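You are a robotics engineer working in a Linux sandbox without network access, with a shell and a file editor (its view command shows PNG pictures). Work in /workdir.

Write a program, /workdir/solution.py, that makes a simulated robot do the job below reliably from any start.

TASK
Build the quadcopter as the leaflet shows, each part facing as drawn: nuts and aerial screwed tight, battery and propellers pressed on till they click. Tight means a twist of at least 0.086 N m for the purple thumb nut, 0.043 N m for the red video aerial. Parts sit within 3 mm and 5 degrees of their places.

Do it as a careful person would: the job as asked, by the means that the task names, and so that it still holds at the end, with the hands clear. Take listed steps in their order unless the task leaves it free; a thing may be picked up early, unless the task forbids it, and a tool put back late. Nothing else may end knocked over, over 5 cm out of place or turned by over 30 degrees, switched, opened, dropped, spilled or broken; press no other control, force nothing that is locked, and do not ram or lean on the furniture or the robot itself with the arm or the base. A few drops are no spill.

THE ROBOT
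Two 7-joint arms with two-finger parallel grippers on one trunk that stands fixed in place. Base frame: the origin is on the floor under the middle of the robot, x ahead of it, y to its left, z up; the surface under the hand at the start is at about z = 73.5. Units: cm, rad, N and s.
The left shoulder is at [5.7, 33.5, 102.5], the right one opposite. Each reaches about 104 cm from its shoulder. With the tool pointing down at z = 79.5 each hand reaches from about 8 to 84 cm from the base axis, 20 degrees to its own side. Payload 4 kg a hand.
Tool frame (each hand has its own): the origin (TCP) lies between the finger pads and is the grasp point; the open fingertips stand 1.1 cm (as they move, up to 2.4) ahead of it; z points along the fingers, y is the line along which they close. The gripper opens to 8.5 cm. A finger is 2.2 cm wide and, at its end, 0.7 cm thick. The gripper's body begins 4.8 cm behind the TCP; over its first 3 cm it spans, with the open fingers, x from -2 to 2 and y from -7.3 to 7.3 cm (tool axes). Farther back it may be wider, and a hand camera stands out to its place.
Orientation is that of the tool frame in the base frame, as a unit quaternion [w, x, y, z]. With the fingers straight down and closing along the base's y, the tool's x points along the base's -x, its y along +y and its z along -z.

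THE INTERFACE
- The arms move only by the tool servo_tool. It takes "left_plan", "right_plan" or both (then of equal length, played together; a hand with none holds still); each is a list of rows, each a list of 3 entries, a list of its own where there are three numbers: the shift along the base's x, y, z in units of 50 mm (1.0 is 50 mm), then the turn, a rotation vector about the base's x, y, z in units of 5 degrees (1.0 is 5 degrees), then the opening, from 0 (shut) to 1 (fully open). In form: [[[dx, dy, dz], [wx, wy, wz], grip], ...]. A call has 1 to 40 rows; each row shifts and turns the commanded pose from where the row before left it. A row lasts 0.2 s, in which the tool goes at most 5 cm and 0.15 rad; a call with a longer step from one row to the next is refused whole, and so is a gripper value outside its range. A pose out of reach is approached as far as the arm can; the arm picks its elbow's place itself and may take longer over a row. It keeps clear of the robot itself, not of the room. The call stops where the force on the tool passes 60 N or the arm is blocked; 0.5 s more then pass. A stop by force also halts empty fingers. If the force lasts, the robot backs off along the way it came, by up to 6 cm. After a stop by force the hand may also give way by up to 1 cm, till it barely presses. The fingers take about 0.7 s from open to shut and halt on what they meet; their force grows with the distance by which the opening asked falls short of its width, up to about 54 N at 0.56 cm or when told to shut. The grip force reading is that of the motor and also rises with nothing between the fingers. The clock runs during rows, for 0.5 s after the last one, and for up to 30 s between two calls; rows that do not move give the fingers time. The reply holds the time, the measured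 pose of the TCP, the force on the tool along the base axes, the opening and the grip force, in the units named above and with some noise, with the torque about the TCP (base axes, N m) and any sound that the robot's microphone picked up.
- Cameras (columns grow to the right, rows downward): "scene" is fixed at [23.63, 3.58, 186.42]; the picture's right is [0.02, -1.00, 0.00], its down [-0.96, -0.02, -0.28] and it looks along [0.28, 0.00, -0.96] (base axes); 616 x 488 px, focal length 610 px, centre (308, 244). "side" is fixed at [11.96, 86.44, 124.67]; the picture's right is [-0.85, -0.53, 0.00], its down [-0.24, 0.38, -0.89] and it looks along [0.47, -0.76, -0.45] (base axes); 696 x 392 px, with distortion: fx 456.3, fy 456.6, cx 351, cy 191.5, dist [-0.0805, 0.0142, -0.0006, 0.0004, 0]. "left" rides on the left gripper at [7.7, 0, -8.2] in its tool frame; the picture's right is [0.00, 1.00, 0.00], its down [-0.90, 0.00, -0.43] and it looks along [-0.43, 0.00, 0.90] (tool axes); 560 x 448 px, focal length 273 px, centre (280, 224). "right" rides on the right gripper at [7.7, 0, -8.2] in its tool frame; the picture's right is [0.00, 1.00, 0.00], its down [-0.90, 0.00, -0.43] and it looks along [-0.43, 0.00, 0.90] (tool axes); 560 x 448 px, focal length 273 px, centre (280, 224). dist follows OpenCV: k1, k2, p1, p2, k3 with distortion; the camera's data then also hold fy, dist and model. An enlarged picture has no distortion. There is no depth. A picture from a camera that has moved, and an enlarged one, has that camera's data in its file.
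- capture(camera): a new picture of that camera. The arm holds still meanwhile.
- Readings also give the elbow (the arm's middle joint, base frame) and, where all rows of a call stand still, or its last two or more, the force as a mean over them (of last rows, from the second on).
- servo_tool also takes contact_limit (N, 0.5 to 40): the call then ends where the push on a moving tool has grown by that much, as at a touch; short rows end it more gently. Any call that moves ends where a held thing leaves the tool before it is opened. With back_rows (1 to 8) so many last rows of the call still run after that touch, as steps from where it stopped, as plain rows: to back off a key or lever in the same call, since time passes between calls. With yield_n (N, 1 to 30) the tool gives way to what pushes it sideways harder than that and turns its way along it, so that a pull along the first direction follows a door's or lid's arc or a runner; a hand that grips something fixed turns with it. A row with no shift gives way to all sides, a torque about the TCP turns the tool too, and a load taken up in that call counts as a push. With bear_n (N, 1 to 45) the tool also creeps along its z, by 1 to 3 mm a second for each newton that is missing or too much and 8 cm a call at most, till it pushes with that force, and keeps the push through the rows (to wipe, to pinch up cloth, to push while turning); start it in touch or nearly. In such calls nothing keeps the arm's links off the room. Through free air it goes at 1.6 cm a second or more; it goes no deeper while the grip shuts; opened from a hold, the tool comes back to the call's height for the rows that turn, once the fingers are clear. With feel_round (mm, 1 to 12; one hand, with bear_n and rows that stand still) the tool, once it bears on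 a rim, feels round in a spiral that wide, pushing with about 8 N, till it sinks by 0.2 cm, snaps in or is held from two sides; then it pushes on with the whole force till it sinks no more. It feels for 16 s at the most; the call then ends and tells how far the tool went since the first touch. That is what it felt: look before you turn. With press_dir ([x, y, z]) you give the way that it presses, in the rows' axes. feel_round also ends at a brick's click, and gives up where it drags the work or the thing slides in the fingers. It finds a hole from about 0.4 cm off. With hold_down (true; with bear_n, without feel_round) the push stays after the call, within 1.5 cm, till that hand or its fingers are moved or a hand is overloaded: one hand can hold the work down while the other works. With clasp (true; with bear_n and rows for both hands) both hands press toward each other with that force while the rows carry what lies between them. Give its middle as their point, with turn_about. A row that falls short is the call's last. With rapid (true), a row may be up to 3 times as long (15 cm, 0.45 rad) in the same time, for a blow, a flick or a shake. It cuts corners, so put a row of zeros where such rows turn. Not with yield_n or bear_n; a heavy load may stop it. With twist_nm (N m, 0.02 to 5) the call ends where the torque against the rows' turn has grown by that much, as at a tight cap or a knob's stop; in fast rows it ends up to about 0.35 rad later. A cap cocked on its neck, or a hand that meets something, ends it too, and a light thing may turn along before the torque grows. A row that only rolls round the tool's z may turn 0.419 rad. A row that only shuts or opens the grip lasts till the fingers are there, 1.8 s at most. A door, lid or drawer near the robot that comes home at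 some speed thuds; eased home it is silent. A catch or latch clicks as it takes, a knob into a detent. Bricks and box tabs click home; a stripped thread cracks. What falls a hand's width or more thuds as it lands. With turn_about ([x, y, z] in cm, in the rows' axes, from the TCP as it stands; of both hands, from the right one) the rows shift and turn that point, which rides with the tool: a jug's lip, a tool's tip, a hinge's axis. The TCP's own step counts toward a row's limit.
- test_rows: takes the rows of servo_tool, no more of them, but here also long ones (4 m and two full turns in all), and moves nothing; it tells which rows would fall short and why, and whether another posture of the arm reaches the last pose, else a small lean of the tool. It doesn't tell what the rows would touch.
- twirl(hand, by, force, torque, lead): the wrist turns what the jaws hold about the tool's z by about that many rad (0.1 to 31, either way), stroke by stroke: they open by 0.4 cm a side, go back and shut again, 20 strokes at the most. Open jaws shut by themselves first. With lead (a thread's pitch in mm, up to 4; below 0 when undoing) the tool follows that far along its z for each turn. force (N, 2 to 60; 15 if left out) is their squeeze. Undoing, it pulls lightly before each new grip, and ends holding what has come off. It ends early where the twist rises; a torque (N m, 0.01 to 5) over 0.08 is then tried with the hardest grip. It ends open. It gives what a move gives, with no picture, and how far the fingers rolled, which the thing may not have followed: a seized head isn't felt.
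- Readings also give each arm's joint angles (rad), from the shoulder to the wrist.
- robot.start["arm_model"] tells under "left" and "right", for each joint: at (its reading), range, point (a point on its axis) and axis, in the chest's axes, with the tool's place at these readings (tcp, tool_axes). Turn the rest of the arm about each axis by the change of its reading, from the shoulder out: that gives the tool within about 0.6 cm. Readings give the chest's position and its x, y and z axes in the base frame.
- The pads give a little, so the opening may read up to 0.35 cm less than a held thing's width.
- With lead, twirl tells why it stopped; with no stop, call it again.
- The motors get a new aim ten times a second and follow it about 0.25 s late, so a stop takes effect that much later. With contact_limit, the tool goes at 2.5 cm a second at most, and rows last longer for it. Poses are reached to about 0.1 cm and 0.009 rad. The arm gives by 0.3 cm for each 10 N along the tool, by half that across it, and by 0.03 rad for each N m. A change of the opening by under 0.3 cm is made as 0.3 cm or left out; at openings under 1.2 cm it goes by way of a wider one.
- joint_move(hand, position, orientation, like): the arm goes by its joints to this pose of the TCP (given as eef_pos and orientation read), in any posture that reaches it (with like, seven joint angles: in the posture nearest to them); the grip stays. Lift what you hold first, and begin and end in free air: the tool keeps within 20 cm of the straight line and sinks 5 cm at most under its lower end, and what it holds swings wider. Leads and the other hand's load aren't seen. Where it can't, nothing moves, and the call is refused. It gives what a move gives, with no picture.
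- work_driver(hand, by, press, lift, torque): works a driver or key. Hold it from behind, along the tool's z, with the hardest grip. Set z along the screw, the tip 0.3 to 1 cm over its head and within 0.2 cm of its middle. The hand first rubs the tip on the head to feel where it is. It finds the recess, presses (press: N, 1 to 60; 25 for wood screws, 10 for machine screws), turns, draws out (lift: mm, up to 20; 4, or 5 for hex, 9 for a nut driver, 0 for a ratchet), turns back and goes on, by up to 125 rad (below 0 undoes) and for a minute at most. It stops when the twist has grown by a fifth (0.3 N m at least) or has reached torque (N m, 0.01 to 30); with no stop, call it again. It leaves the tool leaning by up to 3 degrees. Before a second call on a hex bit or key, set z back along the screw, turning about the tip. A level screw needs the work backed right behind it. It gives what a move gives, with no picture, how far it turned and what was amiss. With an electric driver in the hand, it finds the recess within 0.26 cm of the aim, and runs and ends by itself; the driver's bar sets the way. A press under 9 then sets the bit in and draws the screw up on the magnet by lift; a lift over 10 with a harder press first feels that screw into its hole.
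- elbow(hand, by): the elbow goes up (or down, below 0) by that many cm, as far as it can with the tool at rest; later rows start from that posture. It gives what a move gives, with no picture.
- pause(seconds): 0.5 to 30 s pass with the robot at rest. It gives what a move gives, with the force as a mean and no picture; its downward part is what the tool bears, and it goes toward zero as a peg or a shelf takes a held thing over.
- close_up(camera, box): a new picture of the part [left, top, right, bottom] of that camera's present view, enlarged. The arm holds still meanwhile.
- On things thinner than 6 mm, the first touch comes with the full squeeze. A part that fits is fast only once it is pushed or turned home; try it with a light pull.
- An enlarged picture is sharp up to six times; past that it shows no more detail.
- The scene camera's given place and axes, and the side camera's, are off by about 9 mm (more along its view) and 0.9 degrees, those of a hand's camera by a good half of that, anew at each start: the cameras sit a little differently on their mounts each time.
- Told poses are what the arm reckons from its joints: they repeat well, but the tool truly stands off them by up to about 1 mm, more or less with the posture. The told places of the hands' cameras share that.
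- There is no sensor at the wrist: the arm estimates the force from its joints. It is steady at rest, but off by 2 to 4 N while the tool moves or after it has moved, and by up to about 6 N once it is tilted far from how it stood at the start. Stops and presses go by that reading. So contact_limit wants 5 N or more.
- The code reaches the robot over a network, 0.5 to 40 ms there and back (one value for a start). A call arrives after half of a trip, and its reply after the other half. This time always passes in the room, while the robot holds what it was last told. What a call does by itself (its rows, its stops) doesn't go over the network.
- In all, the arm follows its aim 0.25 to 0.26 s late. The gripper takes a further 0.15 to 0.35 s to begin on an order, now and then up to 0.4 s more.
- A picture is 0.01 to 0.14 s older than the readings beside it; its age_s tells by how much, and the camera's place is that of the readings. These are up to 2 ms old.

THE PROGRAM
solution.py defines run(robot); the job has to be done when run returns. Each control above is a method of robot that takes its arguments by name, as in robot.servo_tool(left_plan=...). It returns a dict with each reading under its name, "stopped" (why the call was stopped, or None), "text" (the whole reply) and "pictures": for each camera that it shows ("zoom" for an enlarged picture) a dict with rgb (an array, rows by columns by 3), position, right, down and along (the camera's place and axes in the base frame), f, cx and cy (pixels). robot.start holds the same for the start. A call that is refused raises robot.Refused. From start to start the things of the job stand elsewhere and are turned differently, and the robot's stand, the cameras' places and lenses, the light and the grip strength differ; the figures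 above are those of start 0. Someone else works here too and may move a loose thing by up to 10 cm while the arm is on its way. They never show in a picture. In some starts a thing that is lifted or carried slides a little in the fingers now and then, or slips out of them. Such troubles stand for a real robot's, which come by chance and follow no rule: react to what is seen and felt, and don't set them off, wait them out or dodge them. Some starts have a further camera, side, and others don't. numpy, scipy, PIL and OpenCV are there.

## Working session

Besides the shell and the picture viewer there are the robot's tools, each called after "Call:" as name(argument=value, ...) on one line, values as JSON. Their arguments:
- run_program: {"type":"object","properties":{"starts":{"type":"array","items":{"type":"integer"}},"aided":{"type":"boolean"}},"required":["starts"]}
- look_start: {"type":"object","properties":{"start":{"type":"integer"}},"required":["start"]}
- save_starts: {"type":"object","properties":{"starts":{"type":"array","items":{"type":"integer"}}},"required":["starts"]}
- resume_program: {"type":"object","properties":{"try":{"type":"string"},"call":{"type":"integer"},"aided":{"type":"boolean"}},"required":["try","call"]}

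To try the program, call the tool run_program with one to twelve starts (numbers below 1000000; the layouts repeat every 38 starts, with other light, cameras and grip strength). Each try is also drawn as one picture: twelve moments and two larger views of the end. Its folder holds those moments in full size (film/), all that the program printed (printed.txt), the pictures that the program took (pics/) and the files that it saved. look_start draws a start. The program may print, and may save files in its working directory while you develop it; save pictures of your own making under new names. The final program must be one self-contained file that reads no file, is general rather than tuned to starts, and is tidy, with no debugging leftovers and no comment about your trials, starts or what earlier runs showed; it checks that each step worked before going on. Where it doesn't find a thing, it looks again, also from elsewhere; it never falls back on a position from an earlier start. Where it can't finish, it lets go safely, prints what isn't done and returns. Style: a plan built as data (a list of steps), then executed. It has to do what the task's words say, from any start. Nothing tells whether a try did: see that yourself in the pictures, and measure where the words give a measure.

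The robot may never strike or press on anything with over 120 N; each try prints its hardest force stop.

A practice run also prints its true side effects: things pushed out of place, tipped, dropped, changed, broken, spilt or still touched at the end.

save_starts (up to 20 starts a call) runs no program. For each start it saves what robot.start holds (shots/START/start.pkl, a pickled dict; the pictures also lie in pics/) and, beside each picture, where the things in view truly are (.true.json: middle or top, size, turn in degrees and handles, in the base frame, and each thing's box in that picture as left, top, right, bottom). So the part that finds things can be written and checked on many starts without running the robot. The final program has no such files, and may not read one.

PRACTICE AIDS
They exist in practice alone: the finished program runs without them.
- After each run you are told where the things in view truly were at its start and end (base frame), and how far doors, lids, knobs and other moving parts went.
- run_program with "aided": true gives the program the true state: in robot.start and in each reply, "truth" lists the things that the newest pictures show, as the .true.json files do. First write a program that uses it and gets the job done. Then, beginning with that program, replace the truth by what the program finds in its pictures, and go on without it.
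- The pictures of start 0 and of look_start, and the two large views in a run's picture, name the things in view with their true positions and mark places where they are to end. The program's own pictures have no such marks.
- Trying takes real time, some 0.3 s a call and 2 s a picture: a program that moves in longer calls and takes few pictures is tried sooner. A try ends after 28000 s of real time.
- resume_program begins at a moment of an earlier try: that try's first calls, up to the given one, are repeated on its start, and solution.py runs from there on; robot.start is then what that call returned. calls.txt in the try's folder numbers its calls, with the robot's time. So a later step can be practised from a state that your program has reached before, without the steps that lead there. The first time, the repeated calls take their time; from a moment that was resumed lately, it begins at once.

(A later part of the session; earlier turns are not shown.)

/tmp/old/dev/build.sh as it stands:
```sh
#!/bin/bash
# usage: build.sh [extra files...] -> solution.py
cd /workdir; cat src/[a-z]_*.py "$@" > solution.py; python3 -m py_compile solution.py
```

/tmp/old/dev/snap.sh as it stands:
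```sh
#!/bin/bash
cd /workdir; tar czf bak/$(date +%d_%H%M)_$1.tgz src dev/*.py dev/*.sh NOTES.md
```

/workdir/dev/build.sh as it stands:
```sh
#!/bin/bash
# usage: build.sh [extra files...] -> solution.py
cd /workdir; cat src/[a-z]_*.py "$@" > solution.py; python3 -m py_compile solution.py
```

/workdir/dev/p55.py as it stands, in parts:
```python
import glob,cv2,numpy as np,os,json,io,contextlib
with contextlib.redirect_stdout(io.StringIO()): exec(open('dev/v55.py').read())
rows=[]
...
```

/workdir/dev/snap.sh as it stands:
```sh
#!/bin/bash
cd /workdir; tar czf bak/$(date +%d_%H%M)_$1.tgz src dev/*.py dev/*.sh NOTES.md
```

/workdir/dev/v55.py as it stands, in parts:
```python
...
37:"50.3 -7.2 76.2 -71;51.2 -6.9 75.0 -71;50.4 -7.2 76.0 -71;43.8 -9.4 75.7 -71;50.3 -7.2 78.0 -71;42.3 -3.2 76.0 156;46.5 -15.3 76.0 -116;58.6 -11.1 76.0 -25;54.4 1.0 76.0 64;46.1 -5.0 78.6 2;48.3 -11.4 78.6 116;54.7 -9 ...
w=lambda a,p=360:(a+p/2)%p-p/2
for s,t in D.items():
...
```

View /workdir/dev/m.png

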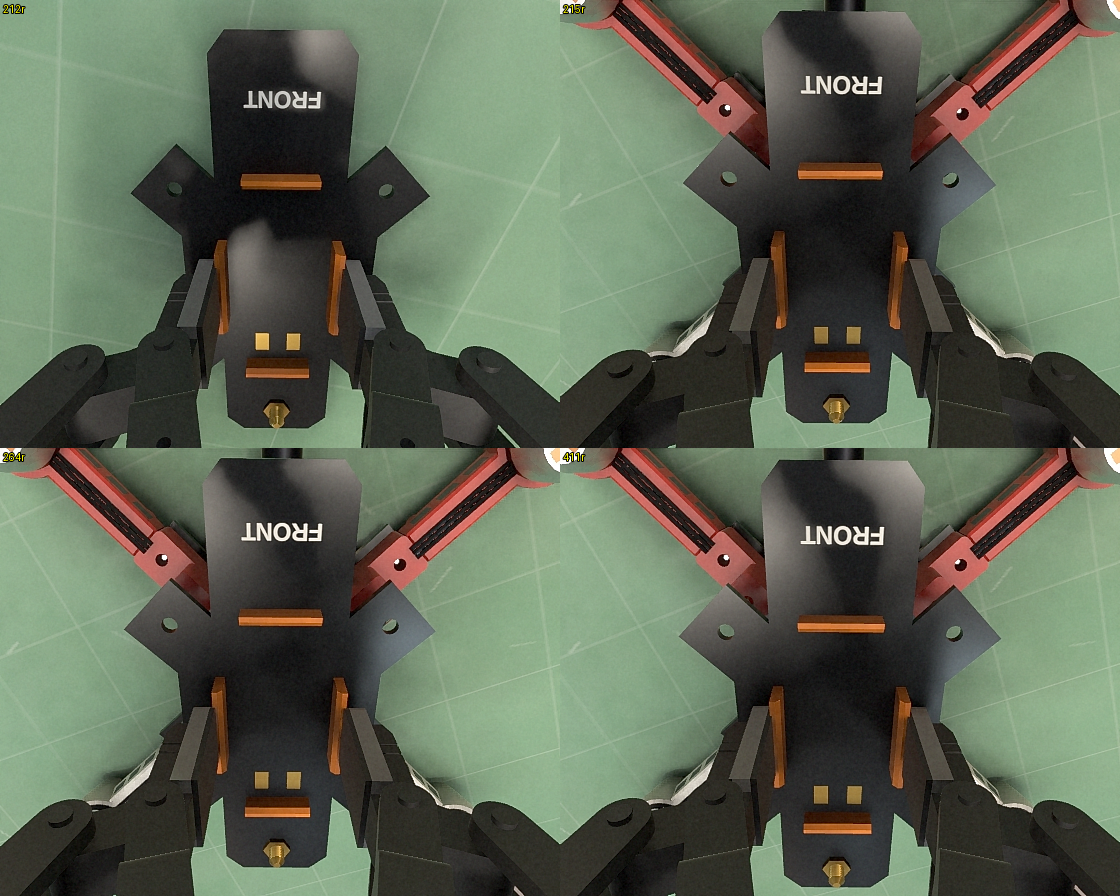

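```bash
cd /workdir; dev/build.sh; dev/snap.sh ctx10c; cp solution.py bak/solution_ctx10c_clean.py; md5sum solution.py; wc -l solution.py; diff bak/solution_ctx9b_clean.py solution.py; python3 -m pyflakes solution.py 2>&1 | head; grep -nE "open\(|pickle|truth\"|dbg|\.save|imwrite" solution.py; sed -n 1,25p solution.py
```

```text
3b03b8f111eb007eeaf337ebb19608d6  solution.py
2463 solution.py
4c4
< from itertools import chain, islice, product
---
> from itertools import islice, product
1362a1363,1370
>     def find_leaflet(self, views, overview):
>         """The leaflet is too large for any one of the views, so the chart and an overview have a say in where it stands."""
>         chart, outcomes = Chart(views, self.table), [(0.0, None)]
>         for score, guess in chart.matches(LEAFLET.pattern, np.zeros(chart.size, bool), 6):
>             merit, T = self.trial(views, LEAFLET, guess, score)
>             outcomes.append((merit * score ** 2 * likeness(overview, LEAFLET.shape, T), T))
>         self.leaflet.pose = max(outcomes, key=lambda outcome: outcome[0])[1]
> 
1427c1435
< def holds_on(grips, T, leans):
---
> def holds_on(part, grips, T, leans):
1430a1439
>     The tips stay above the part's underside, so that it can be set down on the table.
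1431a1441
>     underside = max(TABLE, apply(T, part.shape.points)[:, 2].min() - part.shape.points[:, 2].min())
1436c1446
<             deepest = point[2] - TABLE - 0.2 - abs(across[2]) * (grip.width / 2 + 1.5)
---
>             deepest = point[2] - underside - 0.2 - abs(across[2]) * (grip.width / 2 + 1.5)
1500c1510
<     holds = list(holds_on(grips, start, (0,)) if straight else chain(holds_on(grips, start, LEANS), part.pinches))
---
>     holds = [*holds_on(part, grips, start, (0,) if straight else LEANS), *([] if straight else part.pinches)]
1719a1730
>         self.overview = View(robot.start["pictures"]["scene"])
1817c1828
<         bench.identify(views, [bench.leaflet])
---
>         bench.find_leaflet(views, self.overview)
2126a2138,2142
>     def burdens(self, part):
>         """What lies on a part and can be taken off it."""
>         over_it = self.bench.neighbours(part.shape, shift(z=0.5) @ part.pose, 0.0, [part])
>         return [other for other in over_it if can_be_taken(self.bench, self.hands, other, other.pose)]
> 
2130c2146
<         for mover in [part, *bench.neighbours(part.shape, part.pose, 4.0, [part])]:
---
>         for mover in [*self.burdens(part), part, *bench.neighbours(part.shape, part.pose, 4.0, [part])]:
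2152a2169
>             hampering += self.burdens(bench.base)
2358a2376
>             hampering += [burden for part in parts for burden in self.burdens(part)]
python3.13: No module named pyflakes
from contextlib import suppress
from dataclasses import dataclass, replace
from functools import cached_property, lru_cache, partial
from itertools import islice, product

import cv2
import numpy as np
from scipy import ndimage
from scipy.optimize import least_squares
from scipy.spatial import cKDTree
from scipy.spatial.transform import Rotation

# ----------------------------------------------------------------------------
# Geometry. Lengths are in cm, angles in degrees, poses are 4 x 4 matrices.
# ----------------------------------------------------------------------------

UP = np.array([0.0, 0.0, 1.0])


def pose(rotation=None, place=(0, 0, 0)):
    result = np.eye(4)
    if rotation is not None:
        result[:3, :3] = rotation
    result[:3, 3] = place
    return result
```

Call:
run_program(starts=[266,269,272,276,279,284,288,291,295,297,298,302])

```text
start 266: the program ran to its end; ended at 1858 s after 695 calls; force stops 0; side effects: none; picture: runs/059_start266/film.png
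truly, at the start (base frame, cm): drone bottom plate middle [61.5, -3.2, 76.2], turned -95.0 degrees; blue motor driver board middle [43.8, 8.5, 74.1], turned 43.0 degrees; purple flight controller middle [44.7, -13.0, 74.1], turned 179.0 degrees; small drone camera middle [43.8, -5.0, 74.8], turned -30.0 degrees; drone top plate middle [52.3, 39.5, 74.1], turned -50.0 degrees; red motor arm middle [56.1, 9.8, 76.0], turned -51.0 degrees; red motor arm middle [67.6, 8.4, 76.0], turned -177.0 degrees; white motor arm middle [79.9, 35.4, 76.0], turned 51.0 degrees; white motor arm middle [59.0, 22.4, 76.0], turned -5.0 degrees; purple thumb nut middle [39.8, 34.3, 74.4], turned -135.0 degrees; purple thumb nut middle [49.4, 26.7, 74.4], turned -142.0 degrees; purple thumb nut middle [67.6, 52.0, 74.4], turned -59.0 degrees; purple thumb nut middle [46.1, 20.9, 74.4], turned -92.0 degrees; red video aerial middle [48.0, 46.7, 74.3], turned -57.0 degrees; grey flight battery middle [77.0, -5.1, 75.0], turned 29.0 degrees; yellow propeller middle [46.3, -26.8, 74.6], turned 5.0 degrees
truly, at the end (base frame, cm): drone bottom plate middle [54.9, -1.4, 76.2], turned -154.0 degrees; blue motor driver board middle [55.4, -2.2, 75.0], turned -154.0 degrees; purple flight controller middle [55.0, -1.4, 76.0], turned -154.0 degrees; small drone camera middle [51.9, 4.8, 75.7], turned -153.0 degrees; drone top plate middle [54.9, -1.4, 78.0], turned -154.0 degrees; red motor arm middle [57.8, 7.1, 76.0], turned 73.0 degrees; red motor arm middle [46.4, 1.3, 76.0], turned 163.0 degrees; white motor arm middle [63.6, -4.3, 76.0], turned -17.0 degrees; white motor arm middle [52.2, -10.1, 76.0], turned -107.0 degrees; purple thumb nut middle [59.5, -3.0, 78.6], turned 156.0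 degrees; purple thumb nut middle [50.4, 0.1, 78.6], turned -164.0 degrees; purple thumb nut middle [53.4, -6.0, 78.6], turned -108.0 degrees; purple thumb nut middle [56.5, 3.1, 78.6], turned -115.0 degrees; red video aerial middle [57.8, -7.2, 81.5], turned 132.0 degrees; grey flight battery middle [55.0, -1.5, 79.3], turned -154.0 degrees; yellow propeller middle [59.9, 9.3, 78.8], turned -47.0 degrees
Trouble: the left hand fell short of its pose.
The quadcopter is built.

start 269: the program ran to its end; ended at 1605 s after 593 calls; force stops 0; side effects: none; picture: runs/059_start269/film.png
truly, at the start (base frame, cm): drone bottom plate middle [59.1, -7.6, 76.2], turned 92.0 degrees; blue motor driver board middle [72.6, -10.0, 74.1], turned 1.0 degrees; purple flight controller middle [47.3, 6.1, 74.1], turned -69.0 degrees; small drone camera middle [62.2, 15.0, 74.8], turned -176.0 degrees; drone top plate middle [55.3, 42.6, 74.1], turned -81.0 degrees; red motor arm middle [41.3, 18.2, 76.0], turned -5.0 degrees; red motor arm middle [61.4, 23.8, 76.0], turned 75.0 degrees; white motor arm middle [51.3, 15.9, 76.0], turned 94.0 degrees; white motor arm middle [68.2, 11.3, 76.0], turned 74.0 degrees; purple thumb nut middle [45.4, 33.0, 74.4], turned -74.0 degrees; purple thumb nut middle [43.7, 12.5, 74.4], turned 119.0 degrees; purple thumb nut middle [82.1, 19.2, 74.4], turned 68.0 degrees; purple thumb nut middle [75.0, 30.2, 74.4], turned -165.0 degrees; red video aerial middle [75.1, 37.3, 74.3], turned 143.0 degrees; grey flight battery middle [43.6, -11.3, 75.0], turned 83.0 degrees; yellow propeller middle [46.3, -27.4, 74.6], turned -69.0 degrees
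truly, at the end (base frame, cm): drone bottom plate middle [53.0, -5.2, 76.2], turned 80.0 degrees; blue motor driver board middle [52.1, -5.0, 75.0], turned 80.0 degrees; purple flight controller middle [52.9, -5.1, 76.0], turned 80.0 degrees; small drone camera middle [59.8, -6.4, 75.7], turned 80.0 degrees; drone top plate middle [53.0, -5.2, 78.0], turned 80.0 degrees; red motor arm middle [58.1, -12.5, 76.0], turned -53.0 degrees; red motor arm middle [60.3, 0.1, 76.0], turned 36.0 degrees; white motor arm middle [47.7, 2.2, 76.0], turned 127.0 degrees; white motor arm middle [45.5, -10.4, 76.0], turned -143.0 degrees; purple thumb nut middle [56.8, -2.4, 78.6], turned -106.0 degrees; purple thumb nut middle [55.6, -9.1, 78.6], turned 91.0 degrees; purple thumb nut middle [49.0, -7.9, 78.6], turned 41.0 degrees; purple thumb nut middle [50.2, -1.2, 78.6], turned 175.0 degrees; red video aerial middle [46.6, -4.0, 81.5], turned -114.0 degrees; grey flight battery middle [52.9, -5.1, 79.3], turned 80.0 degrees; yellow propeller middle [61.1, -16.5, 78.8], turned -53.0 degrees
The quadcopter is built.

start 272: the program ran to its end; ended at 1778 s after 658 calls; force stops 0; side effects: none; picture: runs/059_start272/film.png
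truly, at the start (base frame, cm): drone bottom plate middle [59.1, 11.1, 76.2], turned -87.0 degrees; blue motor driver board middle [40.4, 13.7, 74.1], turned -75.0 degrees; purple flight controller middle [49.7, -1.3, 74.1], turned -135.0 degrees; small drone camera middle [39.5, 5.7, 74.8], turned 31.0 degrees; drone top plate middle [53.1, 54.3, 74.1], turned -84.0 degrees; red motor arm middle [36.3, 27.1, 76.0], turned -87.0 degrees; red motor arm middle [42.5, 31.8, 76.0], turned -76.0 degrees; white motor arm middle [57.4, 31.2, 76.0], turned 148.0 degrees; white motor arm middle [57.3, 23.0, 76.0], turned -2.0 degrees; purple thumb nut middle [41.3, 40.6, 74.4], turned 7.0 degrees; purple thumb nut middle [81.1, 41.6, 74.4], turned -90.0 degrees; purple thumb nut middle [78.2, 36.4, 74.4], turned -4.0 degrees; purple thumb nut middle [75.5, 39.8, 74.4], turned 0.0 degrees; red video aerial middle [80.1, 32.4, 74.3], turned 46.0 degrees; grey flight battery middle [68.8, -15.2, 75.0], turned -55.0 degrees; yellow propeller middle [38.6, -15.4, 74.6], turned -155.0 degrees
truly, at the end (base frame, cm): drone bottom plate middle [51.4, 1.2, 76.2], turned -131.0 degrees; blue motor driver board middle [52.2, 0.5, 75.0], turned -131.0 degrees; purple flight controller middle [51.5, 1.1, 76.0], turned -131.0 degrees; small drone camera middle [46.2, 5.7, 75.7], turned -131.0 degrees; drone top plate middle [51.4, 1.2, 78.0], turned -131.0 degrees; red motor arm middle [50.8, 10.1, 76.0], turned 96.0 degrees; red motor arm middle [42.5, 0.4, 76.0], turned -174.0 degrees; white motor arm middle [60.5, 1.8, 76.0], turned 6.0 degrees; white motor arm middle [52.2, -7.9, 76.0], turned -84.0 degrees; purple thumb nut middle [46.7, 0.8, 78.6], turned -32.0 degrees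; purple thumb nut middle [56.3, 1.4, 78.6], turned -170.0 degrees; purple thumb nut middle [51.8, -3.7, 78.6], turned -52.0 degrees; purple thumb nut middle [51.2, 5.9, 78.6], turned -50.0 degrees; red video aerial middle [56.3, -3.1, 81.5], turned 136.0 degrees; grey flight battery middle [51.5, 1.1, 79.3], turned -131.0 degrees; yellow propeller middle [49.2, 12.6, 78.8], turned -144.0 degrees
The quadcopter is built.

start 276: the program ran to its end; ended at 1646 s after 619 calls; force stops 0; side effects: none; picture: runs/059_start276/film.png
truly, at the start (base frame, cm): drone bottom plate middle [55.3, 5.1, 76.2], turned 179.0 degrees; blue motor driver board middle [43.1, -0.7, 74.1], turned -16.0 degrees; purple flight controller middle [35.7, 2.3, 74.1], turned 160.0 degrees; small drone camera middle [40.8, -7.5, 74.8], turned -157.0 degrees; drone top plate middle [46.7, 40.9, 74.1], turned -93.0 degrees; red motor arm middle [41.1, 17.0, 76.0], turned -149.0 degrees; red motor arm middle [60.1, 42.1, 76.0], turned -110.0 degrees; white motor arm middle [69.2, 6.6, 76.0], turned -72.0 degrees; white motor arm middle [58.1, 28.9, 76.0], turned -128.0 degrees; purple thumb nut middle [68.2, 47.3, 74.4], turned -126.0 degrees; purple thumb nut middle [60.0, 17.4, 74.4], turned 116.0 degrees; purple thumb nut middle [44.1, 56.6, 74.4], turned 87.0 degrees; purple thumb nut middle [80.9, 34.6, 74.4], turned -107.0 degrees; red video aerial middle [35.5, 38.0, 74.3], turned 3.0 degrees; grey flight battery middle [72.4, -7.7, 75.0], turned -162.0 degrees; yellow propeller middle [42.8, -23.9, 74.6], turned -90.0 degrees
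truly, at the end (base frame, cm): drone bottom plate middle [56.6, 4.9, 76.2], turned 149.0 degrees; blue motor driver board middle [56.1, 4.1, 75.0], turned 149.0 degrees; purple flight controller middle [56.5, 4.8, 76.0], turned 149.0 degrees; small drone camera middle [60.1, 10.8, 75.7], turned 150.0 degrees; drone top plate middle [56.6, 4.9, 78.0], turned 149.0 degrees; red motor arm middle [54.2, 13.5, 76.0], turned 106.0 degrees; red motor arm middle [65.2, 7.1, 76.0], turned 16.0 degrees; white motor arm middle [58.8, -3.9, 76.0], turned -73.0 degrees; white motor arm middle [47.8, 2.5, 76.0], turned -164.0 degrees; purple thumb nut middle [51.8, 3.6, 78.6], turned 177.0 degrees; purple thumb nut middle [55.3, 9.4, 78.6], turned 51.0 degrees; purple thumb nut middle [61.1, 6.0, 78.6], turned 77.0 degrees; purple thumb nut middle [57.7, 0.1, 78.6], turned -153.0 degrees; red video aerial middle [53.2, -0.7, 81.5], turned -50.0 degrees; grey flight battery middle [56.5, 4.8, 79.3], turned 149.0 degrees; yellow propeller middle [68.2, 6.6, 78.8], turned -104.0 degrees
Trouble: the thumb nut is not where it was.
The quadcopter is built.

start 279: the program ran to its end; ended at 1557 s after 571 calls; force stops 0; side effects: none; picture: runs/059_start279/film.png
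truly, at the start (base frame, cm): drone bottom plate middle [62.7, 3.5, 76.2], turned -176.0 degrees; blue motor driver board middle [44.9, 17.4, 74.1], turned -172.0 degrees; purple flight controller middle [48.7, 29.4, 74.1], turned -101.0 degrees; small drone camera middle [43.1, 9.6, 74.8], turned -160.0 degrees; drone top plate middle [39.0, 55.6, 74.1], turned 146.0 degrees; red motor arm middle [51.0, 46.0, 76.0], turned 91.0 degrees; red motor arm middle [39.5, 38.7, 76.0], turned 156.0 degrees; white motor arm middle [71.3, 54.0, 76.0], turned 115.0 degrees; white motor arm middle [60.3, 25.8, 76.0], turned -47.0 degrees; purple thumb nut middle [57.2, 38.7, 74.4], turned -82.0 degrees; purple thumb nut middle [54.6, 15.8, 74.4], turned 146.0 degrees; purple thumb nut middle [70.2, 26.1, 74.4], turned 29.0 degrees; purple thumb nut middle [52.0, 37.9, 74.4], turned 80.0 degrees; red video aerial middle [62.7, 18.1, 74.3], turned 2.0 degrees; grey flight battery middle [69.0, -13.1, 75.0], turned 154.0 degrees; yellow propeller middle [39.7, -5.0, 74.6], turned -106.0 degrees
truly, at the end (base frame, cm): drone bottom plate middle [53.1, -5.1, 76.2], turned 167.0 degrees; blue motor driver board middle [52.9, -6.1, 75.0], turned 167.0 degrees; purple flight controller middle [53.0, -5.3, 76.0], turned 167.0 degrees; small drone camera middle [54.6, 1.6, 75.7], turned 167.0 degrees; drone top plate middle [53.1, -5.1, 78.0], turned 167.0 degrees; red motor arm middle [60.6, -0.4, 76.0], turned 34.0 degrees; red motor arm middle [48.1, 2.3, 76.0], turned 124.0 degrees; white motor arm middle [57.9, -12.9, 76.0], turned -56.0 degrees; white motor arm middle [45.4, -10.2, 76.0], turned -146.0 degrees; purple thumb nut middle [50.5, -1.2, 78.6], turned -117.0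 degrees; purple thumb nut middle [57.1, -2.7, 78.6], turned 92.0 degrees; purple thumb nut middle [55.6, -9.3, 78.6], turned -4.0 degrees; purple thumb nut middle [49.0, -7.8, 78.6], turned 42.0 degrees; red video aerial middle [51.6, -11.5, 81.5], turned 144.0 degrees; grey flight battery middle [53.0, -5.3, 79.3], turned 167.0 degrees; yellow propeller middle [63.6, 0.0, 78.8], turned -87.0 degrees
The quadcopter is built.

start 284: the program ran to its end; ended at 1653 s after 631 calls; force stops 0; side effects: none; picture: runs/059_start284/film.png
truly, at the start (base frame, cm): drone bottom plate middle [61.6, 5.4, 76.2], turned -170.0 degrees; blue motor driver board middle [64.8, 24.2, 74.1], turned -169.0 degrees; purple flight controller middle [47.8, 18.8, 74.1], turned -107.0 degrees; small drone camera middle [41.8, -16.2, 74.8], turned 180.0 degrees; drone top plate middle [44.5, 45.3, 74.1], turned -125.0 degrees; red motor arm middle [49.9, 3.1, 76.0], turned -91.0 degrees; red motor arm middle [52.8, 28.4, 76.0], turned 44.0 degrees; white motor arm middle [61.0, 49.8, 76.0], turned -177.0 degrees; white motor arm middle [42.2, 8.2, 76.0], turned 77.0 degrees; purple thumb nut middle [57.3, 43.2, 74.4], turned -168.0 degrees; purple thumb nut middle [76.9, 26.3, 74.4], turned -162.0 degrees; purple thumb nut middle [67.2, 18.2, 74.4], turned -120.0 degrees; purple thumb nut middle [72.8, 10.4, 74.4], turned -76.0 degrees; red video aerial middle [75.7, 0.2, 74.3], turned 27.0 degrees; grey flight battery middle [70.4, -27.0, 75.0], turned -60.0 degrees; yellow propeller middle [54.0, -14.3, 74.6], turned -174.0 degrees
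truly, at the end (base frame, cm): drone bottom plate middle [53.1, -1.6, 76.2], turned 155.0 degrees; blue motor driver board middle [52.7, -2.5, 75.0], turned 155.0 degrees; purple flight controller middle [53.0, -1.7, 76.0], turned 155.0 degrees; small drone camera middle [55.9, 4.6, 75.7], turned 157.0 degrees; drone top plate middle [53.1, -1.6, 78.0], turned 155.0 degrees; red motor arm middle [61.5, 1.5, 76.0], turned 22.0 degrees; red motor arm middle [49.8, 6.7, 76.0], turned 112.0 degrees; white motor arm middle [44.6, -5.0, 76.0], turned -158.0 degrees; white motor arm middle [56.3, -10.2, 76.0], turned -68.0 degrees; purple thumb nut middle [51.4, 2.8, 78.6], turned 142.0 degrees; purple thumb nut middle [54.7, -6.2, 78.6], turned 169.0 degrees; purple thumb nut middle [57.5, 0.0, 78.6], turned -164.0 degrees; purple thumb nut middle [48.5, -3.4, 78.6], turned -118.0 degrees; red video aerial middle [50.4, -7.5, 81.5], turned -91.0 degrees; grey flight battery middle [53.0, -1.7, 79.3], turned 155.0 degrees; yellow propeller middle [40.0, -6.9, 78.8], turned -157.0 degrees
The quadcopter is built.

start 288: the program ran to its end; ended at 1755 s after 691 calls; force stops 0; side effects: none; picture: runs/059_start288/film.png
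truly, at the start (base frame, cm): drone bottom plate middle [67.9, -15.4, 76.2], turned 10.0 degrees; blue motor driver board middle [51.5, 5.3, 74.1], turned 80.0 degrees; purple flight controller middle [55.7, -26.0, 74.1], turned -7.0 degrees; small drone camera middle [80.4, -1.7, 74.8], turned -83.0 degrees; drone top plate middle [92.6, 20.7, 74.1], turned 115.0 degrees; red motor arm middle [48.3, 12.7, 76.0], turned -23.0 degrees; red motor arm middle [61.6, 16.7, 76.0], turned 85.0 degrees; white motor arm middle [63.7, 3.7, 76.0], turned -1.0 degrees; white motor arm middle [70.6, 14.9, 76.0], turned 89.0 degrees; purple thumb nut middle [55.2, -8.9, 74.4], turned 125.0 degrees; purple thumb nut middle [56.4, 16.1, 74.4], turned 163.0 degrees; purple thumb nut middle [73.0, 4.3, 74.4], turned 68.0 degrees; purple thumb nut middle [55.0, -13.5, 74.4], turned 122.0 degrees; red video aerial middle [82.6, -13.8, 74.3], turned 4.0 degrees; grey flight battery middle [70.3, -36.9, 75.0], turned 118.0 degrees; yellow propeller middle [44.8, -26.1, 74.6], turned -93.0 degrees
truly, at the end (base frame, cm): drone bottom plate middle [59.8, -25.5, 76.2], turned 8.0 degrees; blue motor driver board middle [59.7, -24.6, 75.0], turned 8.0 degrees; purple flight controller middle [59.8, -25.4, 76.0], turned 8.0 degrees; small drone camera middle [60.8, -32.3, 75.7], turned 8.0 degrees; drone top plate middle [59.8, -25.5, 78.0], turned 8.0 degrees; red motor arm middle [67.0, -30.8, 76.0], turned -37.0 degrees; red motor arm middle [54.4, -32.6, 76.0], turned -127.0 degrees; white motor arm middle [65.3, -18.2, 76.0], turned 53.0 degrees; white motor arm middle [52.6, -20.0, 76.0], turned 145.0 degrees; purple thumb nut middle [63.6, -28.3, 78.6], turned 79.0 degrees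; purple thumb nut middle [62.7, -21.5, 78.6], turned 108.0 degrees; purple thumb nut middle [56.0, -22.4, 78.6], turned 42.0 degrees; purple thumb nut middle [56.9, -29.2, 78.6], turned 71.0 degrees; red video aerial middle [59.0, -19.0, 81.5], turned 68.0 degrees; grey flight battery middle [59.8, -25.4, 79.3], turned 7.0 degrees; yellow propeller middle [51.4, -36.6, 78.8], turned -127.0 degrees
The quadcopter is built.

start 291: the program ran to its end; ended at 2023 s after 794 calls; force stops 0; side effects: none; picture: runs/059_start291/film.png
truly, at the start (base frame, cm): drone bottom plate middle [67.8, -7.0, 76.2], turned -90.0 degrees; blue motor driver board middle [51.7, 11.5, 74.1], turned 90.0 degrees; purple flight controller middle [57.3, 4.6, 74.1], turned -174.0 degrees; small drone camera middle [54.6, -10.8, 74.8], turned 42.0 degrees; drone top plate middle [52.8, 37.8, 74.1], turned -172.0 degrees; red motor arm middle [47.5, 20.9, 76.0], turned 95.0 degrees; red motor arm middle [49.1, -3.8, 76.0], turned 171.0 degrees; white motor arm middle [59.3, 21.6, 76.0], turned 64.0 degrees; white motor arm middle [66.8, 13.2, 76.0], turned 81.0 degrees; purple thumb nut middle [67.4, 1.9, 74.4], turned 176.0 degrees; purple thumb nut middle [79.4, 15.2, 74.4], turned -85.0 degrees; purple thumb nut middle [75.5, 27.4, 74.4], turned -137.0 degrees; purple thumb nut middle [71.3, 39.9, 74.4], turned 36.0 degrees; red video aerial middle [75.8, 5.3, 74.3], turned 170.0 degrees; grey flight battery middle [50.1, -33.8, 75.0], turned 136.0 degrees; yellow propeller middle [55.0, -21.6, 74.6], turned -106.0 degrees
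truly, at the end (base frame, cm): drone bottom plate middle [60.3, -21.5, 76.2], turned -76.0 degrees; blue motor driver board middle [61.2, -21.3, 75.0], turned -77.0 degrees; purple flight controller middle [60.4, -21.5, 76.0], turned -76.0 degrees; small drone camera middle [53.6, -23.1, 75.7], turned -76.0 degrees; drone top plate middle [60.3, -21.5, 78.0], turned -76.0 degrees; red motor arm middle [52.6, -16.8, 76.0], turned 151.0 degrees; red motor arm middle [55.8, -29.2, 76.0], turned -119.0 degrees; white motor arm middle [68.2, -26.0, 76.0], turned -29.0 degrees; white motor arm middle [65.0, -13.7, 76.0], turned 61.0 degrees; purple thumb nut middle [57.9, -25.5, 78.6], turned 131.0 degrees; purple thumb nut middle [56.3, -18.9, 78.6], turned -105.0 degrees; purple thumb nut middle [62.9, -17.3, 78.6], turned 177.0 degrees; purple thumb nut middle [64.5, -23.9, 78.6], turned 7.0 degrees; red video aerial middle [66.6, -19.9, 81.5], turned -100.0 degrees; grey flight battery middle [60.4, -21.4, 79.3], turned -77.0 degrees; yellow propeller middle [49.6, -16.7, 78.8], turned -89.0 degrees
Trouble: the white arm is not where it was.
Trouble: the blue propeller slipped out of the fingers.
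The quadcopter is built.

start 295: the program ran to its end; ended at 1672 s after 635 calls; force stops 0; side effects: none; picture: runs/059_start295/film.png
truly, at the start (base frame, cm): drone bottom plate middle [62.0, 0.0, 76.2], turned -89.0 degrees; blue motor driver board middle [60.8, 22.6, 74.1], turned -177.0 degrees; purple flight controller middle [49.2, 6.8, 74.1], turned 122.0 degrees; small drone camera middle [43.5, 21.0, 74.8], turned -163.0 degrees; drone top plate middle [58.6, 35.0, 74.1], turned 80.0 degrees; red motor arm middle [42.9, 34.4, 76.0], turned 83.0 degrees; red motor arm middle [90.3, 24.8, 76.0], turned -25.0 degrees; white motor arm middle [69.8, 12.5, 76.0], turned -48.0 degrees; white motor arm middle [53.9, 14.5, 76.0], turned -171.0 degrees; purple thumb nut middle [66.7, 48.0, 74.4], turned 157.0 degrees; purple thumb nut middle [61.7, 9.6, 74.4], turned -14.0 degrees; purple thumb nut middle [46.0, -2.9, 74.4], turned 146.0 degrees; purple thumb nut middle [79.9, 40.0, 74.4], turned -168.0 degrees; red video aerial middle [73.5, -3.9, 74.3], turned -16.0 degrees; grey flight battery middle [72.8, -20.4, 75.0], turned -178.0 degrees; yellow propeller middle [43.3, -14.6, 74.6], turned -87.0 degrees
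truly, at the end (base frame, cm): drone bottom plate middle [52.2, -5.2, 76.2], turned -102.0 degrees; blue motor driver board middle [53.1, -5.4, 75.0], turned -102.0 degrees; purple flight controller middle [52.3, -5.2, 76.0], turned -102.0 degrees; small drone camera middle [45.5, -3.8, 75.7], turned -102.0 degrees; drone top plate middle [52.2, -5.2, 78.0], turned -102.0 degrees; red motor arm middle [44.8, -10.2, 76.0], turned -146.0 degrees; red motor arm middle [47.4, 2.3, 76.0], turned 124.0 degrees; white motor arm middle [59.9, -0.2, 76.0], turned 35.0 degrees; white motor arm middle [57.3, -12.8, 76.0], turned -56.0 degrees; purple thumb nut middle [54.9, -9.3, 78.6], turned 136.0 degrees; purple thumb nut middle [49.7, -1.2, 78.6], turned -57.0 degrees; purple thumb nut middle [48.3, -7.8, 78.6], turned 99.0 degrees; purple thumb nut middle [56.4, -2.6, 78.6], turned 163.0 degrees; red video aerial middle [58.6, -6.6, 81.5], turned 136.0 degrees; grey flight battery middle [52.3, -5.2, 79.3], turned -102.0 degrees; yellow propeller middle [44.8, 3.8, 78.8], turned -116.0 degrees
The quadcopter is built.

start 297: the program ran to its end; ended at 2117 s after 817 calls; force stops 0; side effects: none; picture: runs/059_start297/film.png
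truly, at the start (base frame, cm): drone bottom plate middle [67.9, -10.1, 76.2], turned -86.0 degrees; blue motor driver board middle [63.1, 11.3, 74.1], turned -144.0 degrees; purple flight controller middle [54.3, -0.3, 74.1], turned 134.0 degrees; small drone camera middle [47.5, -23.3, 74.8], turned -95.0 degrees; drone top plate middle [65.3, 31.3, 74.1], turned -88.0 degrees; red motor arm middle [46.0, -10.7, 76.0], turned 95.0 degrees; red motor arm middle [54.7, 19.9, 76.0], turned -174.0 degrees; white motor arm middle [74.9, 3.0, 76.0], turned -7.0 degrees; white motor arm middle [96.3, 23.7, 76.0], turned -98.0 degrees; purple thumb nut middle [70.7, 20.3, 74.4], turned -152.0 degrees; purple thumb nut middle [56.1, 9.2, 74.4], turned 85.0 degrees; purple thumb nut middle [47.8, 25.0, 74.4], turned 79.0 degrees; purple thumb nut middle [65.1, 22.4, 74.4], turned 110.0 degrees; red video aerial middle [67.1, 31.5, 75.0], turned -169.0 degrees; grey flight battery middle [75.2, -28.5, 75.0], turned -157.0 degrees; yellow propeller middle [51.8, -33.9, 74.6], turned -60.0 degrees
truly, at the end (base frame, cm): drone bottom plate middle [60.1, -3.8, 76.2], turned -158.0 degrees; blue motor driver board middle [60.4, -4.7, 75.0], turned -158.0 degrees; purple flight controller middle [60.1, -3.9, 76.0], turned -158.0 degrees; small drone camera middle [57.5, 2.6, 75.7], turned -158.0 degrees; drone top plate middle [60.1, -3.8, 78.0], turned -158.0 degrees; red motor arm middle [51.8, -0.6, 76.0], turned 160.0 degrees; red motor arm middle [63.5, 4.5, 76.0], turned 69.0 degrees; white motor arm middle [56.8, -12.3, 76.0], turned -111.0 degrees; white motor arm middle [68.5, -7.3, 76.0], turned -21.0 degrees; purple thumb nut middle [64.6, -5.8, 78.6], turned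 107.0 degrees; purple thumb nut middle [55.7, -2.1, 78.6], turned 7.0 degrees; purple thumb nut middle [58.3, -8.4, 78.6], turned -8.0 degrees; purple thumb nut middle [62.0, 0.5, 78.6], turned -3.0 degrees; red video aerial middle [62.6, -9.9, 81.5], turned -174.0 degrees; grey flight battery middle [60.1, -3.9, 79.3], turned -158.0 degrees; yellow propeller middle [55.0, -17.0, 78.8], turned -111.0 degrees
Trouble: the red arm is not where it was.
Trouble: the drone is not where it was.
The quadcopter is built.

start 298: the program ran to its end; ended at 2103 s after 852 calls; force stops 0; side effects: none; picture: runs/059_start298/film.png
truly, at the start (base frame, cm): drone bottom plate middle [64.3, 4.7, 76.2], turned 95.0 degrees; blue motor driver board middle [51.7, 3.4, 74.1], turned -175.0 degrees; purple flight controller middle [75.4, 27.7, 74.1], turned -115.0 degrees; small drone camera middle [49.5, -31.8, 74.8], turned 98.0 degrees; drone top plate middle [57.9, 47.7, 74.1], turned -88.0 degrees; red motor arm middle [57.5, 33.2, 76.0], turned -83.0 degrees; red motor arm middle [56.5, 21.6, 76.0], turned 178.0 degrees; white motor arm middle [63.2, 58.2, 76.0], turned -2.0 degrees; white motor arm middle [85.8, -0.4, 76.0], turned -40.0 degrees; purple thumb nut middle [76.9, 57.4, 74.4], turned 36.0 degrees; purple thumb nut middle [48.5, 23.7, 74.4], turned 135.0 degrees; purple thumb nut middle [70.8, 43.8, 74.4], turned -7.0 degrees; purple thumb nut middle [67.7, 28.3, 74.4], turned 117.0 degrees; red video aerial middle [55.4, 46.3, 74.6], turned -172.0 degrees; grey flight battery middle [81.1, 11.4, 75.0], turned -165.0 degrees; yellow propeller middle [53.2, -11.0, 74.6], turned 121.0 degrees
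truly, at the end (base frame, cm): drone bottom plate middle [61.5, 23.9, 76.2], turned 64.0 degrees; blue motor driver board middle [60.7, 24.3, 75.0], turned 64.0 degrees; purple flight controller middle [61.4, 23.9, 76.0], turned 64.0 degrees; small drone camera middle [67.7, 20.8, 75.7], turned 65.0 degrees; drone top plate middle [61.5, 23.9, 78.0], turned 64.0 degrees; red motor arm middle [69.9, 26.9, 76.0], turned 20.0 degrees; red motor arm middle [64.4, 15.4, 76.0], turned -69.0 degrees; white motor arm middle [58.4, 32.4, 76.0], turned 111.0 degrees; white motor arm middle [52.9, 20.9, 76.0], turned -159.0 degrees; purple thumb nut middle [56.8, 22.4, 78.6], turned -38.0 degrees; purple thumb nut middle [62.9, 19.4, 78.6], turned 73.0 degrees; purple thumb nut middle [59.8, 28.5, 78.6], turned -60.0 degrees; purple thumb nut middle [65.9, 25.5, 78.6], turned 73.0 degrees; red video aerial middle [55.6, 26.8, 81.5], turned 115.0 degrees; grey flight battery middle [61.4, 23.9, 79.3], turned 64.0 degrees; yellow propeller middle [64.1, 12.5, 78.8], turned 170.0 degrees
Trouble: the fingers did not get hold of the driver board.
The quadcopter is built.

start 302: the program ran to its end; ended at 1741 s after 669 calls; force stops 0; side effects: none; picture: runs/059_start302/film.png
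truly, at the start (base frame, cm): drone bottom plate middle [53.8, -9.2, 76.2], turned -84.0 degrees; blue motor driver board middle [38.2, -0.4, 74.1], turned 26.0 degrees; purple flight controller middle [40.9, -7.9, 74.1], turned -118.0 degrees; small drone camera middle [41.5, -16.8, 74.8], turned 132.0 degrees; drone top plate middle [52.2, 33.9, 74.1], turned 15.0 degrees; red motor arm middle [36.4, 13.0, 76.0], turned 138.0 degrees; red motor arm middle [68.5, -4.0, 76.0], turned -56.0 degrees; white motor arm middle [49.3, 10.6, 76.0], turned 101.0 degrees; white motor arm middle [56.9, 17.5, 76.0], turned 74.0 degrees; purple thumb nut middle [34.1, 23.1, 74.4], turned 79.0 degrees; purple thumb nut middle [77.8, 33.1, 74.4], turned 74.0 degrees; purple thumb nut middle [74.0, 22.7, 74.4], turned -85.0 degrees; purple thumb nut middle [57.6, 1.5, 74.4], turned 120.0 degrees; red video aerial middle [51.6, -1.3, 74.3], turned -143.0 degrees; grey flight battery middle [69.3, -18.3, 75.0], turned -135.0 degrees; yellow propeller middle [39.1, -30.6, 74.6], turned 66.0 degrees
truly, at the end (base frame, cm): drone bottom plate middle [55.9, -0.7, 76.2], turned -124.0 degrees; blue motor driver board middle [56.7, -1.3, 75.0], turned -124.0 degrees; purple flight controller middle [56.0, -0.8, 76.0], turned -124.0 degrees; small drone camera middle [50.2, 3.1, 75.7], turned -124.0 degrees; drone top plate middle [55.9, -0.7, 78.0], turned -124.0 degrees; red motor arm middle [47.2, -2.6, 76.0], turned -167.0 degrees; red motor arm middle [54.2, 8.1, 76.0], turned 103.0 degrees; white motor arm middle [57.9, -9.6, 76.0], turned -77.0 degrees; white motor arm middle [64.9, 1.1, 76.0], turned 13.0 degrees; purple thumb nut middle [55.1, 3.9, 78.6], turned 13.0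 degrees; purple thumb nut middle [60.8, 0.1, 78.6], turned 12.0 degrees; purple thumb nut middle [57.0, -5.5, 78.6], turned -144.0 degrees; purple thumb nut middle [51.3, -1.7, 78.6], turned 49.0 degrees; red video aerial middle [61.3, -4.4, 81.5], turned -105.0 degrees; grey flight battery middle [56.0, -0.8, 79.3], turned -124.0 degrees; yellow propeller middle [59.8, -11.9, 78.8], turned 43.0 degrees
Trouble: the bottom plate has shifted in the fingers.
Trouble: the bottom plate slipped out of the fingers.
The quadcopter is built.
```

```bash
cd /workdir; python3 - <<'EOF'
src=open('dev/v55.py').read()
tail=src[src.index('w=lambda'):]
D={
266:"54.9 -1.4 76.2 -154;55.4 -2.2 75.0 -154;55.0 -1.4 76.0 -154;51.9 4.8 75.7 -153;54.9 -1.4 78.0 -154;57.8 7.1 76.0 73;46.4 1.3 76.0 163;63.6 -4.3 76.0 -17;52.2 -10.1 76.0 -107;59.5 -3.0 78.6 156;50.4 0.1 78.6 -164;53.4 -6.0 78.6 -108;56.5 3.1 78.6 -115;57.8 -7.2 81.5 132;55.0 -1.5 79.3 -154;59.9 9.3 78.8 -47",
269:"53.0 -5.2 76.2 80;52.1 -5.0 75.0 80;52.9 -5.1 76.0 80;59.8 -6.4 75.7 80;53.0 -5.2 78.0 80;58.1 -12.5 76.0 -53;60.3 0.1 76.0 36;47.7 2.2 76.0 127;45.5 -10.4 76.0 -143;56.8 -2.4 78.6 -106;55.6 -9.1 78.6 91;49.0 -7.9 78.6 41;50.2 -1.2 78.6 175;46.6 -4.0 81.5 -114;52.9 -5.1 79.3 80;61.1 -16.5 78.8 -53",
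272:"51.4 1.2 76.2 -131;52.2 0.5 75.0 -131;51.5 1.1 76.0 -131;46.2 5.7 75.7 -131;51.4 1.2 78.0 -131;50.8 10.1 76.0 96;42.5 0.4 76.0 -174;60.5 1.8 76.0 6;52.2 -7.9 76.0 -84;46.7 0.8 78.6 -32;56.3 1.4 78.6 -170;51.8 -3.7 78.6 -52;51.2 5.9 78.6 -50;56.3 -3.1 81.5 136;51.5 1.1 79.3 -131;49.2 12.6 78.8 -144",
276:"56.6 4.9 76.2 149;56.1 4.1 75.0 149;56.5 4.8 76.0 149;60.1 10.8 75.7 150;56.6 4.9 78.0 149;54.2 13.5 76.0 106;65.2 7.1 76.0 16;58.8 -3.9 76.0 -73;47.8 2.5 76.0 -164;51.8 3.6 78.6 177;55.3 9.4 78.6 51;61.1 6.0 78.6 77;57.7 0.1 78.6 -153;53.2 -0.7 81.5 -50;56.5 4.8 79.3 149;68.2 6.6 78.8 -104",
279:"53.1 -5.1 76.2 167;52.9 -6.1 75.0 167;53.0 -5.3 76.0 167;54.6 1.6 75.7 167;53.1 -5.1 78.0 167;60.6 -0.4 76.0 34;48.1 2.3 76.0 124;57.9 -12.9 76.0 -56;45.4 -10.2 76.0 -146;50.5 -1.2 78.6 -117;57.1 -2.7 78.6 92;55.6 -9.3 78.6 -4;49.0 -7.8 78.6 42;51.6 -11.5 81.5 144;53.0 -5.3 79.3 167;63.6 0.0 78.8 -87",
284:"53.1 -1.6 76.2 155;52.7 -2.5 75.0 155;53.0 -1.7 76.0 155;55.9 4.6 75.7 157;53.1 -1.6 78.0 155;61.5 1.5 76.0 22;49.8 6.7 76.0 112;44.6 -5.0 76.0 -158;56.3 -10.2 76.0 -68;51.4 2.8 78.6 142;54.7 -6.2 78.6 169;57.5 0.0 78.6 -164;48.5 -3.4 78.6 -118;50.4 -7.5 81.5 -91;53.0 -1.7 79.3 155;40.0 -6.9 78.8 -157",
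288:"59.8 -25.5 76.2 8;59.7 -24.6 75.0 8;59.8 -25.4 76.0 8;60.8 -32.3 75.7 8;59.8 -25.5 78.0 8;67.0 -30.8 76.0 -37;54.4 -32.6 76.0 -127;65.3 -18.2 76.0 53;52.6 -20.0 76.0 145;63.6 -28.3 78.6 79;62.7 -21.5 78.6 108;56.0 -22.4 78.6 42;56.9 -29.2 78.6 71;59.0 -19.0 81.5 68;59.8 -25.4 79.3 7;51.4 -36.6 78.8 -127",
291:"60.3 -21.5 76.2 -76;61.2 -21.3 75.0 -77;60.4 -21.5 76.0 -76;53.6 -23.1 75.7 -76;60.3 -21.5 78.0 -76;52.6 -16.8 76.0 151;55.8 -29.2 76.0 -119;68.2 -26.0 76.0 -29;65.0 -13.7 76.0 61;57.9 -25.5 78.6 131;56.3 -18.9 78.6 -105;62.9 -17.3 78.6 177;64.5 -23.9 78.6 7;66.6 -19.9 81.5 -100;60.4 -21.4 79.3 -77;49.6 -16.7 78.8 -89",
295:"52.2 -5.2 76.2 -102;53.1 -5.4 75.0 -102;52.3 -5.2 76.0 -102;45.5 -3.8 75.7 -102;52.2 -5.2 78.0 -102;44.8 -10.2 76.0 -146;47.4 2.3 76.0 124;59.9 -0.2 76.0 35;57.3 -12.8 76.0 -56;54.9 -9.3 78.6 136;49.7 -1.2 78.6 -57;48.3 -7.8 78.6 99;56.4 -2.6 78.6 163;58.6 -6.6 81.5 136;52.3 -5.2 79.3 -102;44.8 3.8 78.8 -116",
297:"60.1 -3.8 76.2 -158;60.4 -4.7 75.0 -158;60.1 -3.9 76.0 -158;57.5 2.6 75.7 -158;60.1 -3.8 78.0 -158;51.8 -0.6 76.0 160;63.5 4.5 76.0 69;56.8 -12.3 76.0 -111;68.5 -7.3 76.0 -21;64.6 -5.8 78.6 107;55.7 -2.1 78.6 7;58.3 -8.4 78.6 -8;62.0 0.5 78.6 -3;62.6 -9.9 81.5 -174;60.1 -3.9 79.3 -158;55.0 -17.0 78.8 -111",
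298:"61.5 23.9 76.2 64;60.7 24.3 75.0 64;61.4 23.9 76.0 64;67.7 20.8 75.7 65;61.5 23.9 78.0 64;69.9 26.9 76.0 20;64.4 15.4 76.0 -69;58.4 32.4 76.0 111;52.9 20.9 76.0 -159;56.8 22.4 78.6 -38;62.9 19.4 78.6 73;59.8 28.5 78.6 -60;65.9 25.5 78.6 73;55.6 26.8 81.5 115;61.4 23.9 79.3 64;64.1 12.5 78.8 170",
302:"55.9 -0.7 76.2 -124;56.7 -1.3 75.0 -124;56.0 -0.8 76.0 -124;50.2 3.1 75.7 -124;55.9 -0.7 78.0 -124;47.2 -2.6 76.0 -167;54.2 8.1 76.0 103;57.9 -9.6 76.0 -77;64.9 1.1 76.0 13;55.1 3.9 78.6 13;60.8 0.1 78.6 12;57.0 -5.5 78.6 -144;51.3 -1.7 78.6 49;61.3 -4.4 81.5 -105;56.0 -0.8 79.3 -124;59.8 -11.9 78.8 43"}
import numpy as np
exec(tail)
EOF
cat dev/p55.py; cat dev/m55.py; ls runs/059_start266/film
```

```text
266 max offset 0.20 cm max turn 2 deg nuts on [-135, -45, 45, 135] | yellow prop at -45 hub off 0.26 spin 2 | z same True
269 max offset 0.11 cm max turn 2 deg nuts on [-135, -45, 45, 135] | yellow prop at -45 hub off 0.21 spin 2 | z same True
272 max offset 0.09 cm max turn 2 deg nuts on [-135, -45, 45, 135] | yellow prop at -45 hub off 0.18 spin 2 | z same True
276 max offset 0.17 cm max turn 3 deg nuts on [-135, -45, 45, 135] | yellow prop at -45 hub off 0.34 spin 2 | z same True
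279 max offset 0.21 cm max turn 2 deg nuts on [-135, -45, 45, 135] | yellow prop at -45 hub off 0.24 spin 1 | z same True
284 max offset 0.18 cm max turn 2 deg nuts on [-135, -45, 45, 135] | yellow prop at 135 hub off 0.32 spin 3 | z same True
288 max offset 0.11 cm max turn 2 deg nuts on [-135, -45, 45, 135] | yellow prop at -45 hub off 0.09 spin 0 | z same True
291 max offset 0.12 cm max turn 2 deg nuts on [-135, -45, 45, 135] | yellow prop at -45 hub off 0.19 spin 2 | z same True
295 max offset 0.11 cm max turn 2 deg nuts on [-135, -45, 45, 135] | yellow prop at -45 hub off 0.07 spin 1 | z same True
297 max offset 0.22 cm max turn 3 deg nuts on [-135, -45, 45, 135] | yellow prop at 135 hub off 0.30 spin 2 | z same True
298 max offset 0.15 cm max turn 2 deg nuts on [-135, -45, 45, 135] | yellow prop at -45 hub off 0.23 spin 1 | z same True
302 max offset 0.16 cm max turn 2 deg nuts on [-135, -45, 45, 135] | yellow prop at 135 hub off 0.26 spin 2 | z same True
import glob,cv2,numpy as np,os,json,io,contextlib
with contextlib.redirect_stdout(io.StringIO()): exec(open('dev/v55.py').read())
rows=[]
for s,t in D.items():
    b=np.array(t.split(';')[0].split(),float); nose=b[3]-90
    z=sorted(glob.glob(f'runs/055_start{s}/pics/*_zoom.json'),key=lambda p:int(os.path.basename(p).split('_')[0]))[-70:]
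    tips=[]
    for p in z:
        j=json.load(open(p)); j=j.get('camera',j) if isinstance(j.get('camera'),dict) else j
        R=np.column_stack([j['right'],j['down'],j['along']]); M=np.array([[0,-0.9026,-0.4305],[1,0,0],[0,-0.4305,0.9026]])
        tips.append(np.array(j['position'])-R@M.T@np.array([7.695,0,-8.084]))
    tips=np.array(tips); row=[]
    for q in (45,-45,135):
        m=b[0]+1j*b[1]+12.5*np.exp(1j*np.radians(nose+q))
        k=np.flatnonzero((abs(tips[:,0]+1j*tips[:,1]-m)<2.5)&(tips[:,2]<90))[-1]
        im=cv2.resize(cv2.imread(z[k][:-4]+'png'),(310,248),interpolation=cv2.INTER_AREA); cv2.putText(im,f"{s} {dict([(45,'FL'),(-45,'FR'),(135,'RL')])[q]}",(4,20),0,0.65,(255,255,255),2); row.append(im)
    rows.append(np.hstack(row))
cv2.imwrite('dev/m.png',np.vstack([np.hstack(rows[i:i+2]) for i in range(0,10,2)]))
import glob,cv2,numpy as np,os,sys
run=sys.argv[1]; starts=sys.argv[2:]
tiles=[]
for s in starts:
    d=f'runs/{run}_start{s}'
    z=sorted(glob.glob(d+'/pics/*_zoom.png'),key=lambda p:int(os.path.basename(p).split('_')[0]))
    im=cv2.resize(cv2.imread(z[-1]),(480,384)); cv2.putText(im,s,(6,26),0,0.9,(255,255,255),2); tiles.append(im)
while len(tiles)%4: tiles.append(np.zeros_like(tiles[0]))
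cv2.imwrite('dev/m.png',np.vstack([np.hstack(tiles[i:i+4]) for i in range(0,len(tiles),4)]))
00_0s.png
01_47s.png
02_80s.png
03_136s.png
04_209s.png
05_292s.png
06_371s.png
07_617s.png
08_1045s.png
09_1430s.png
10_1595s.png
11_1858s.png
```

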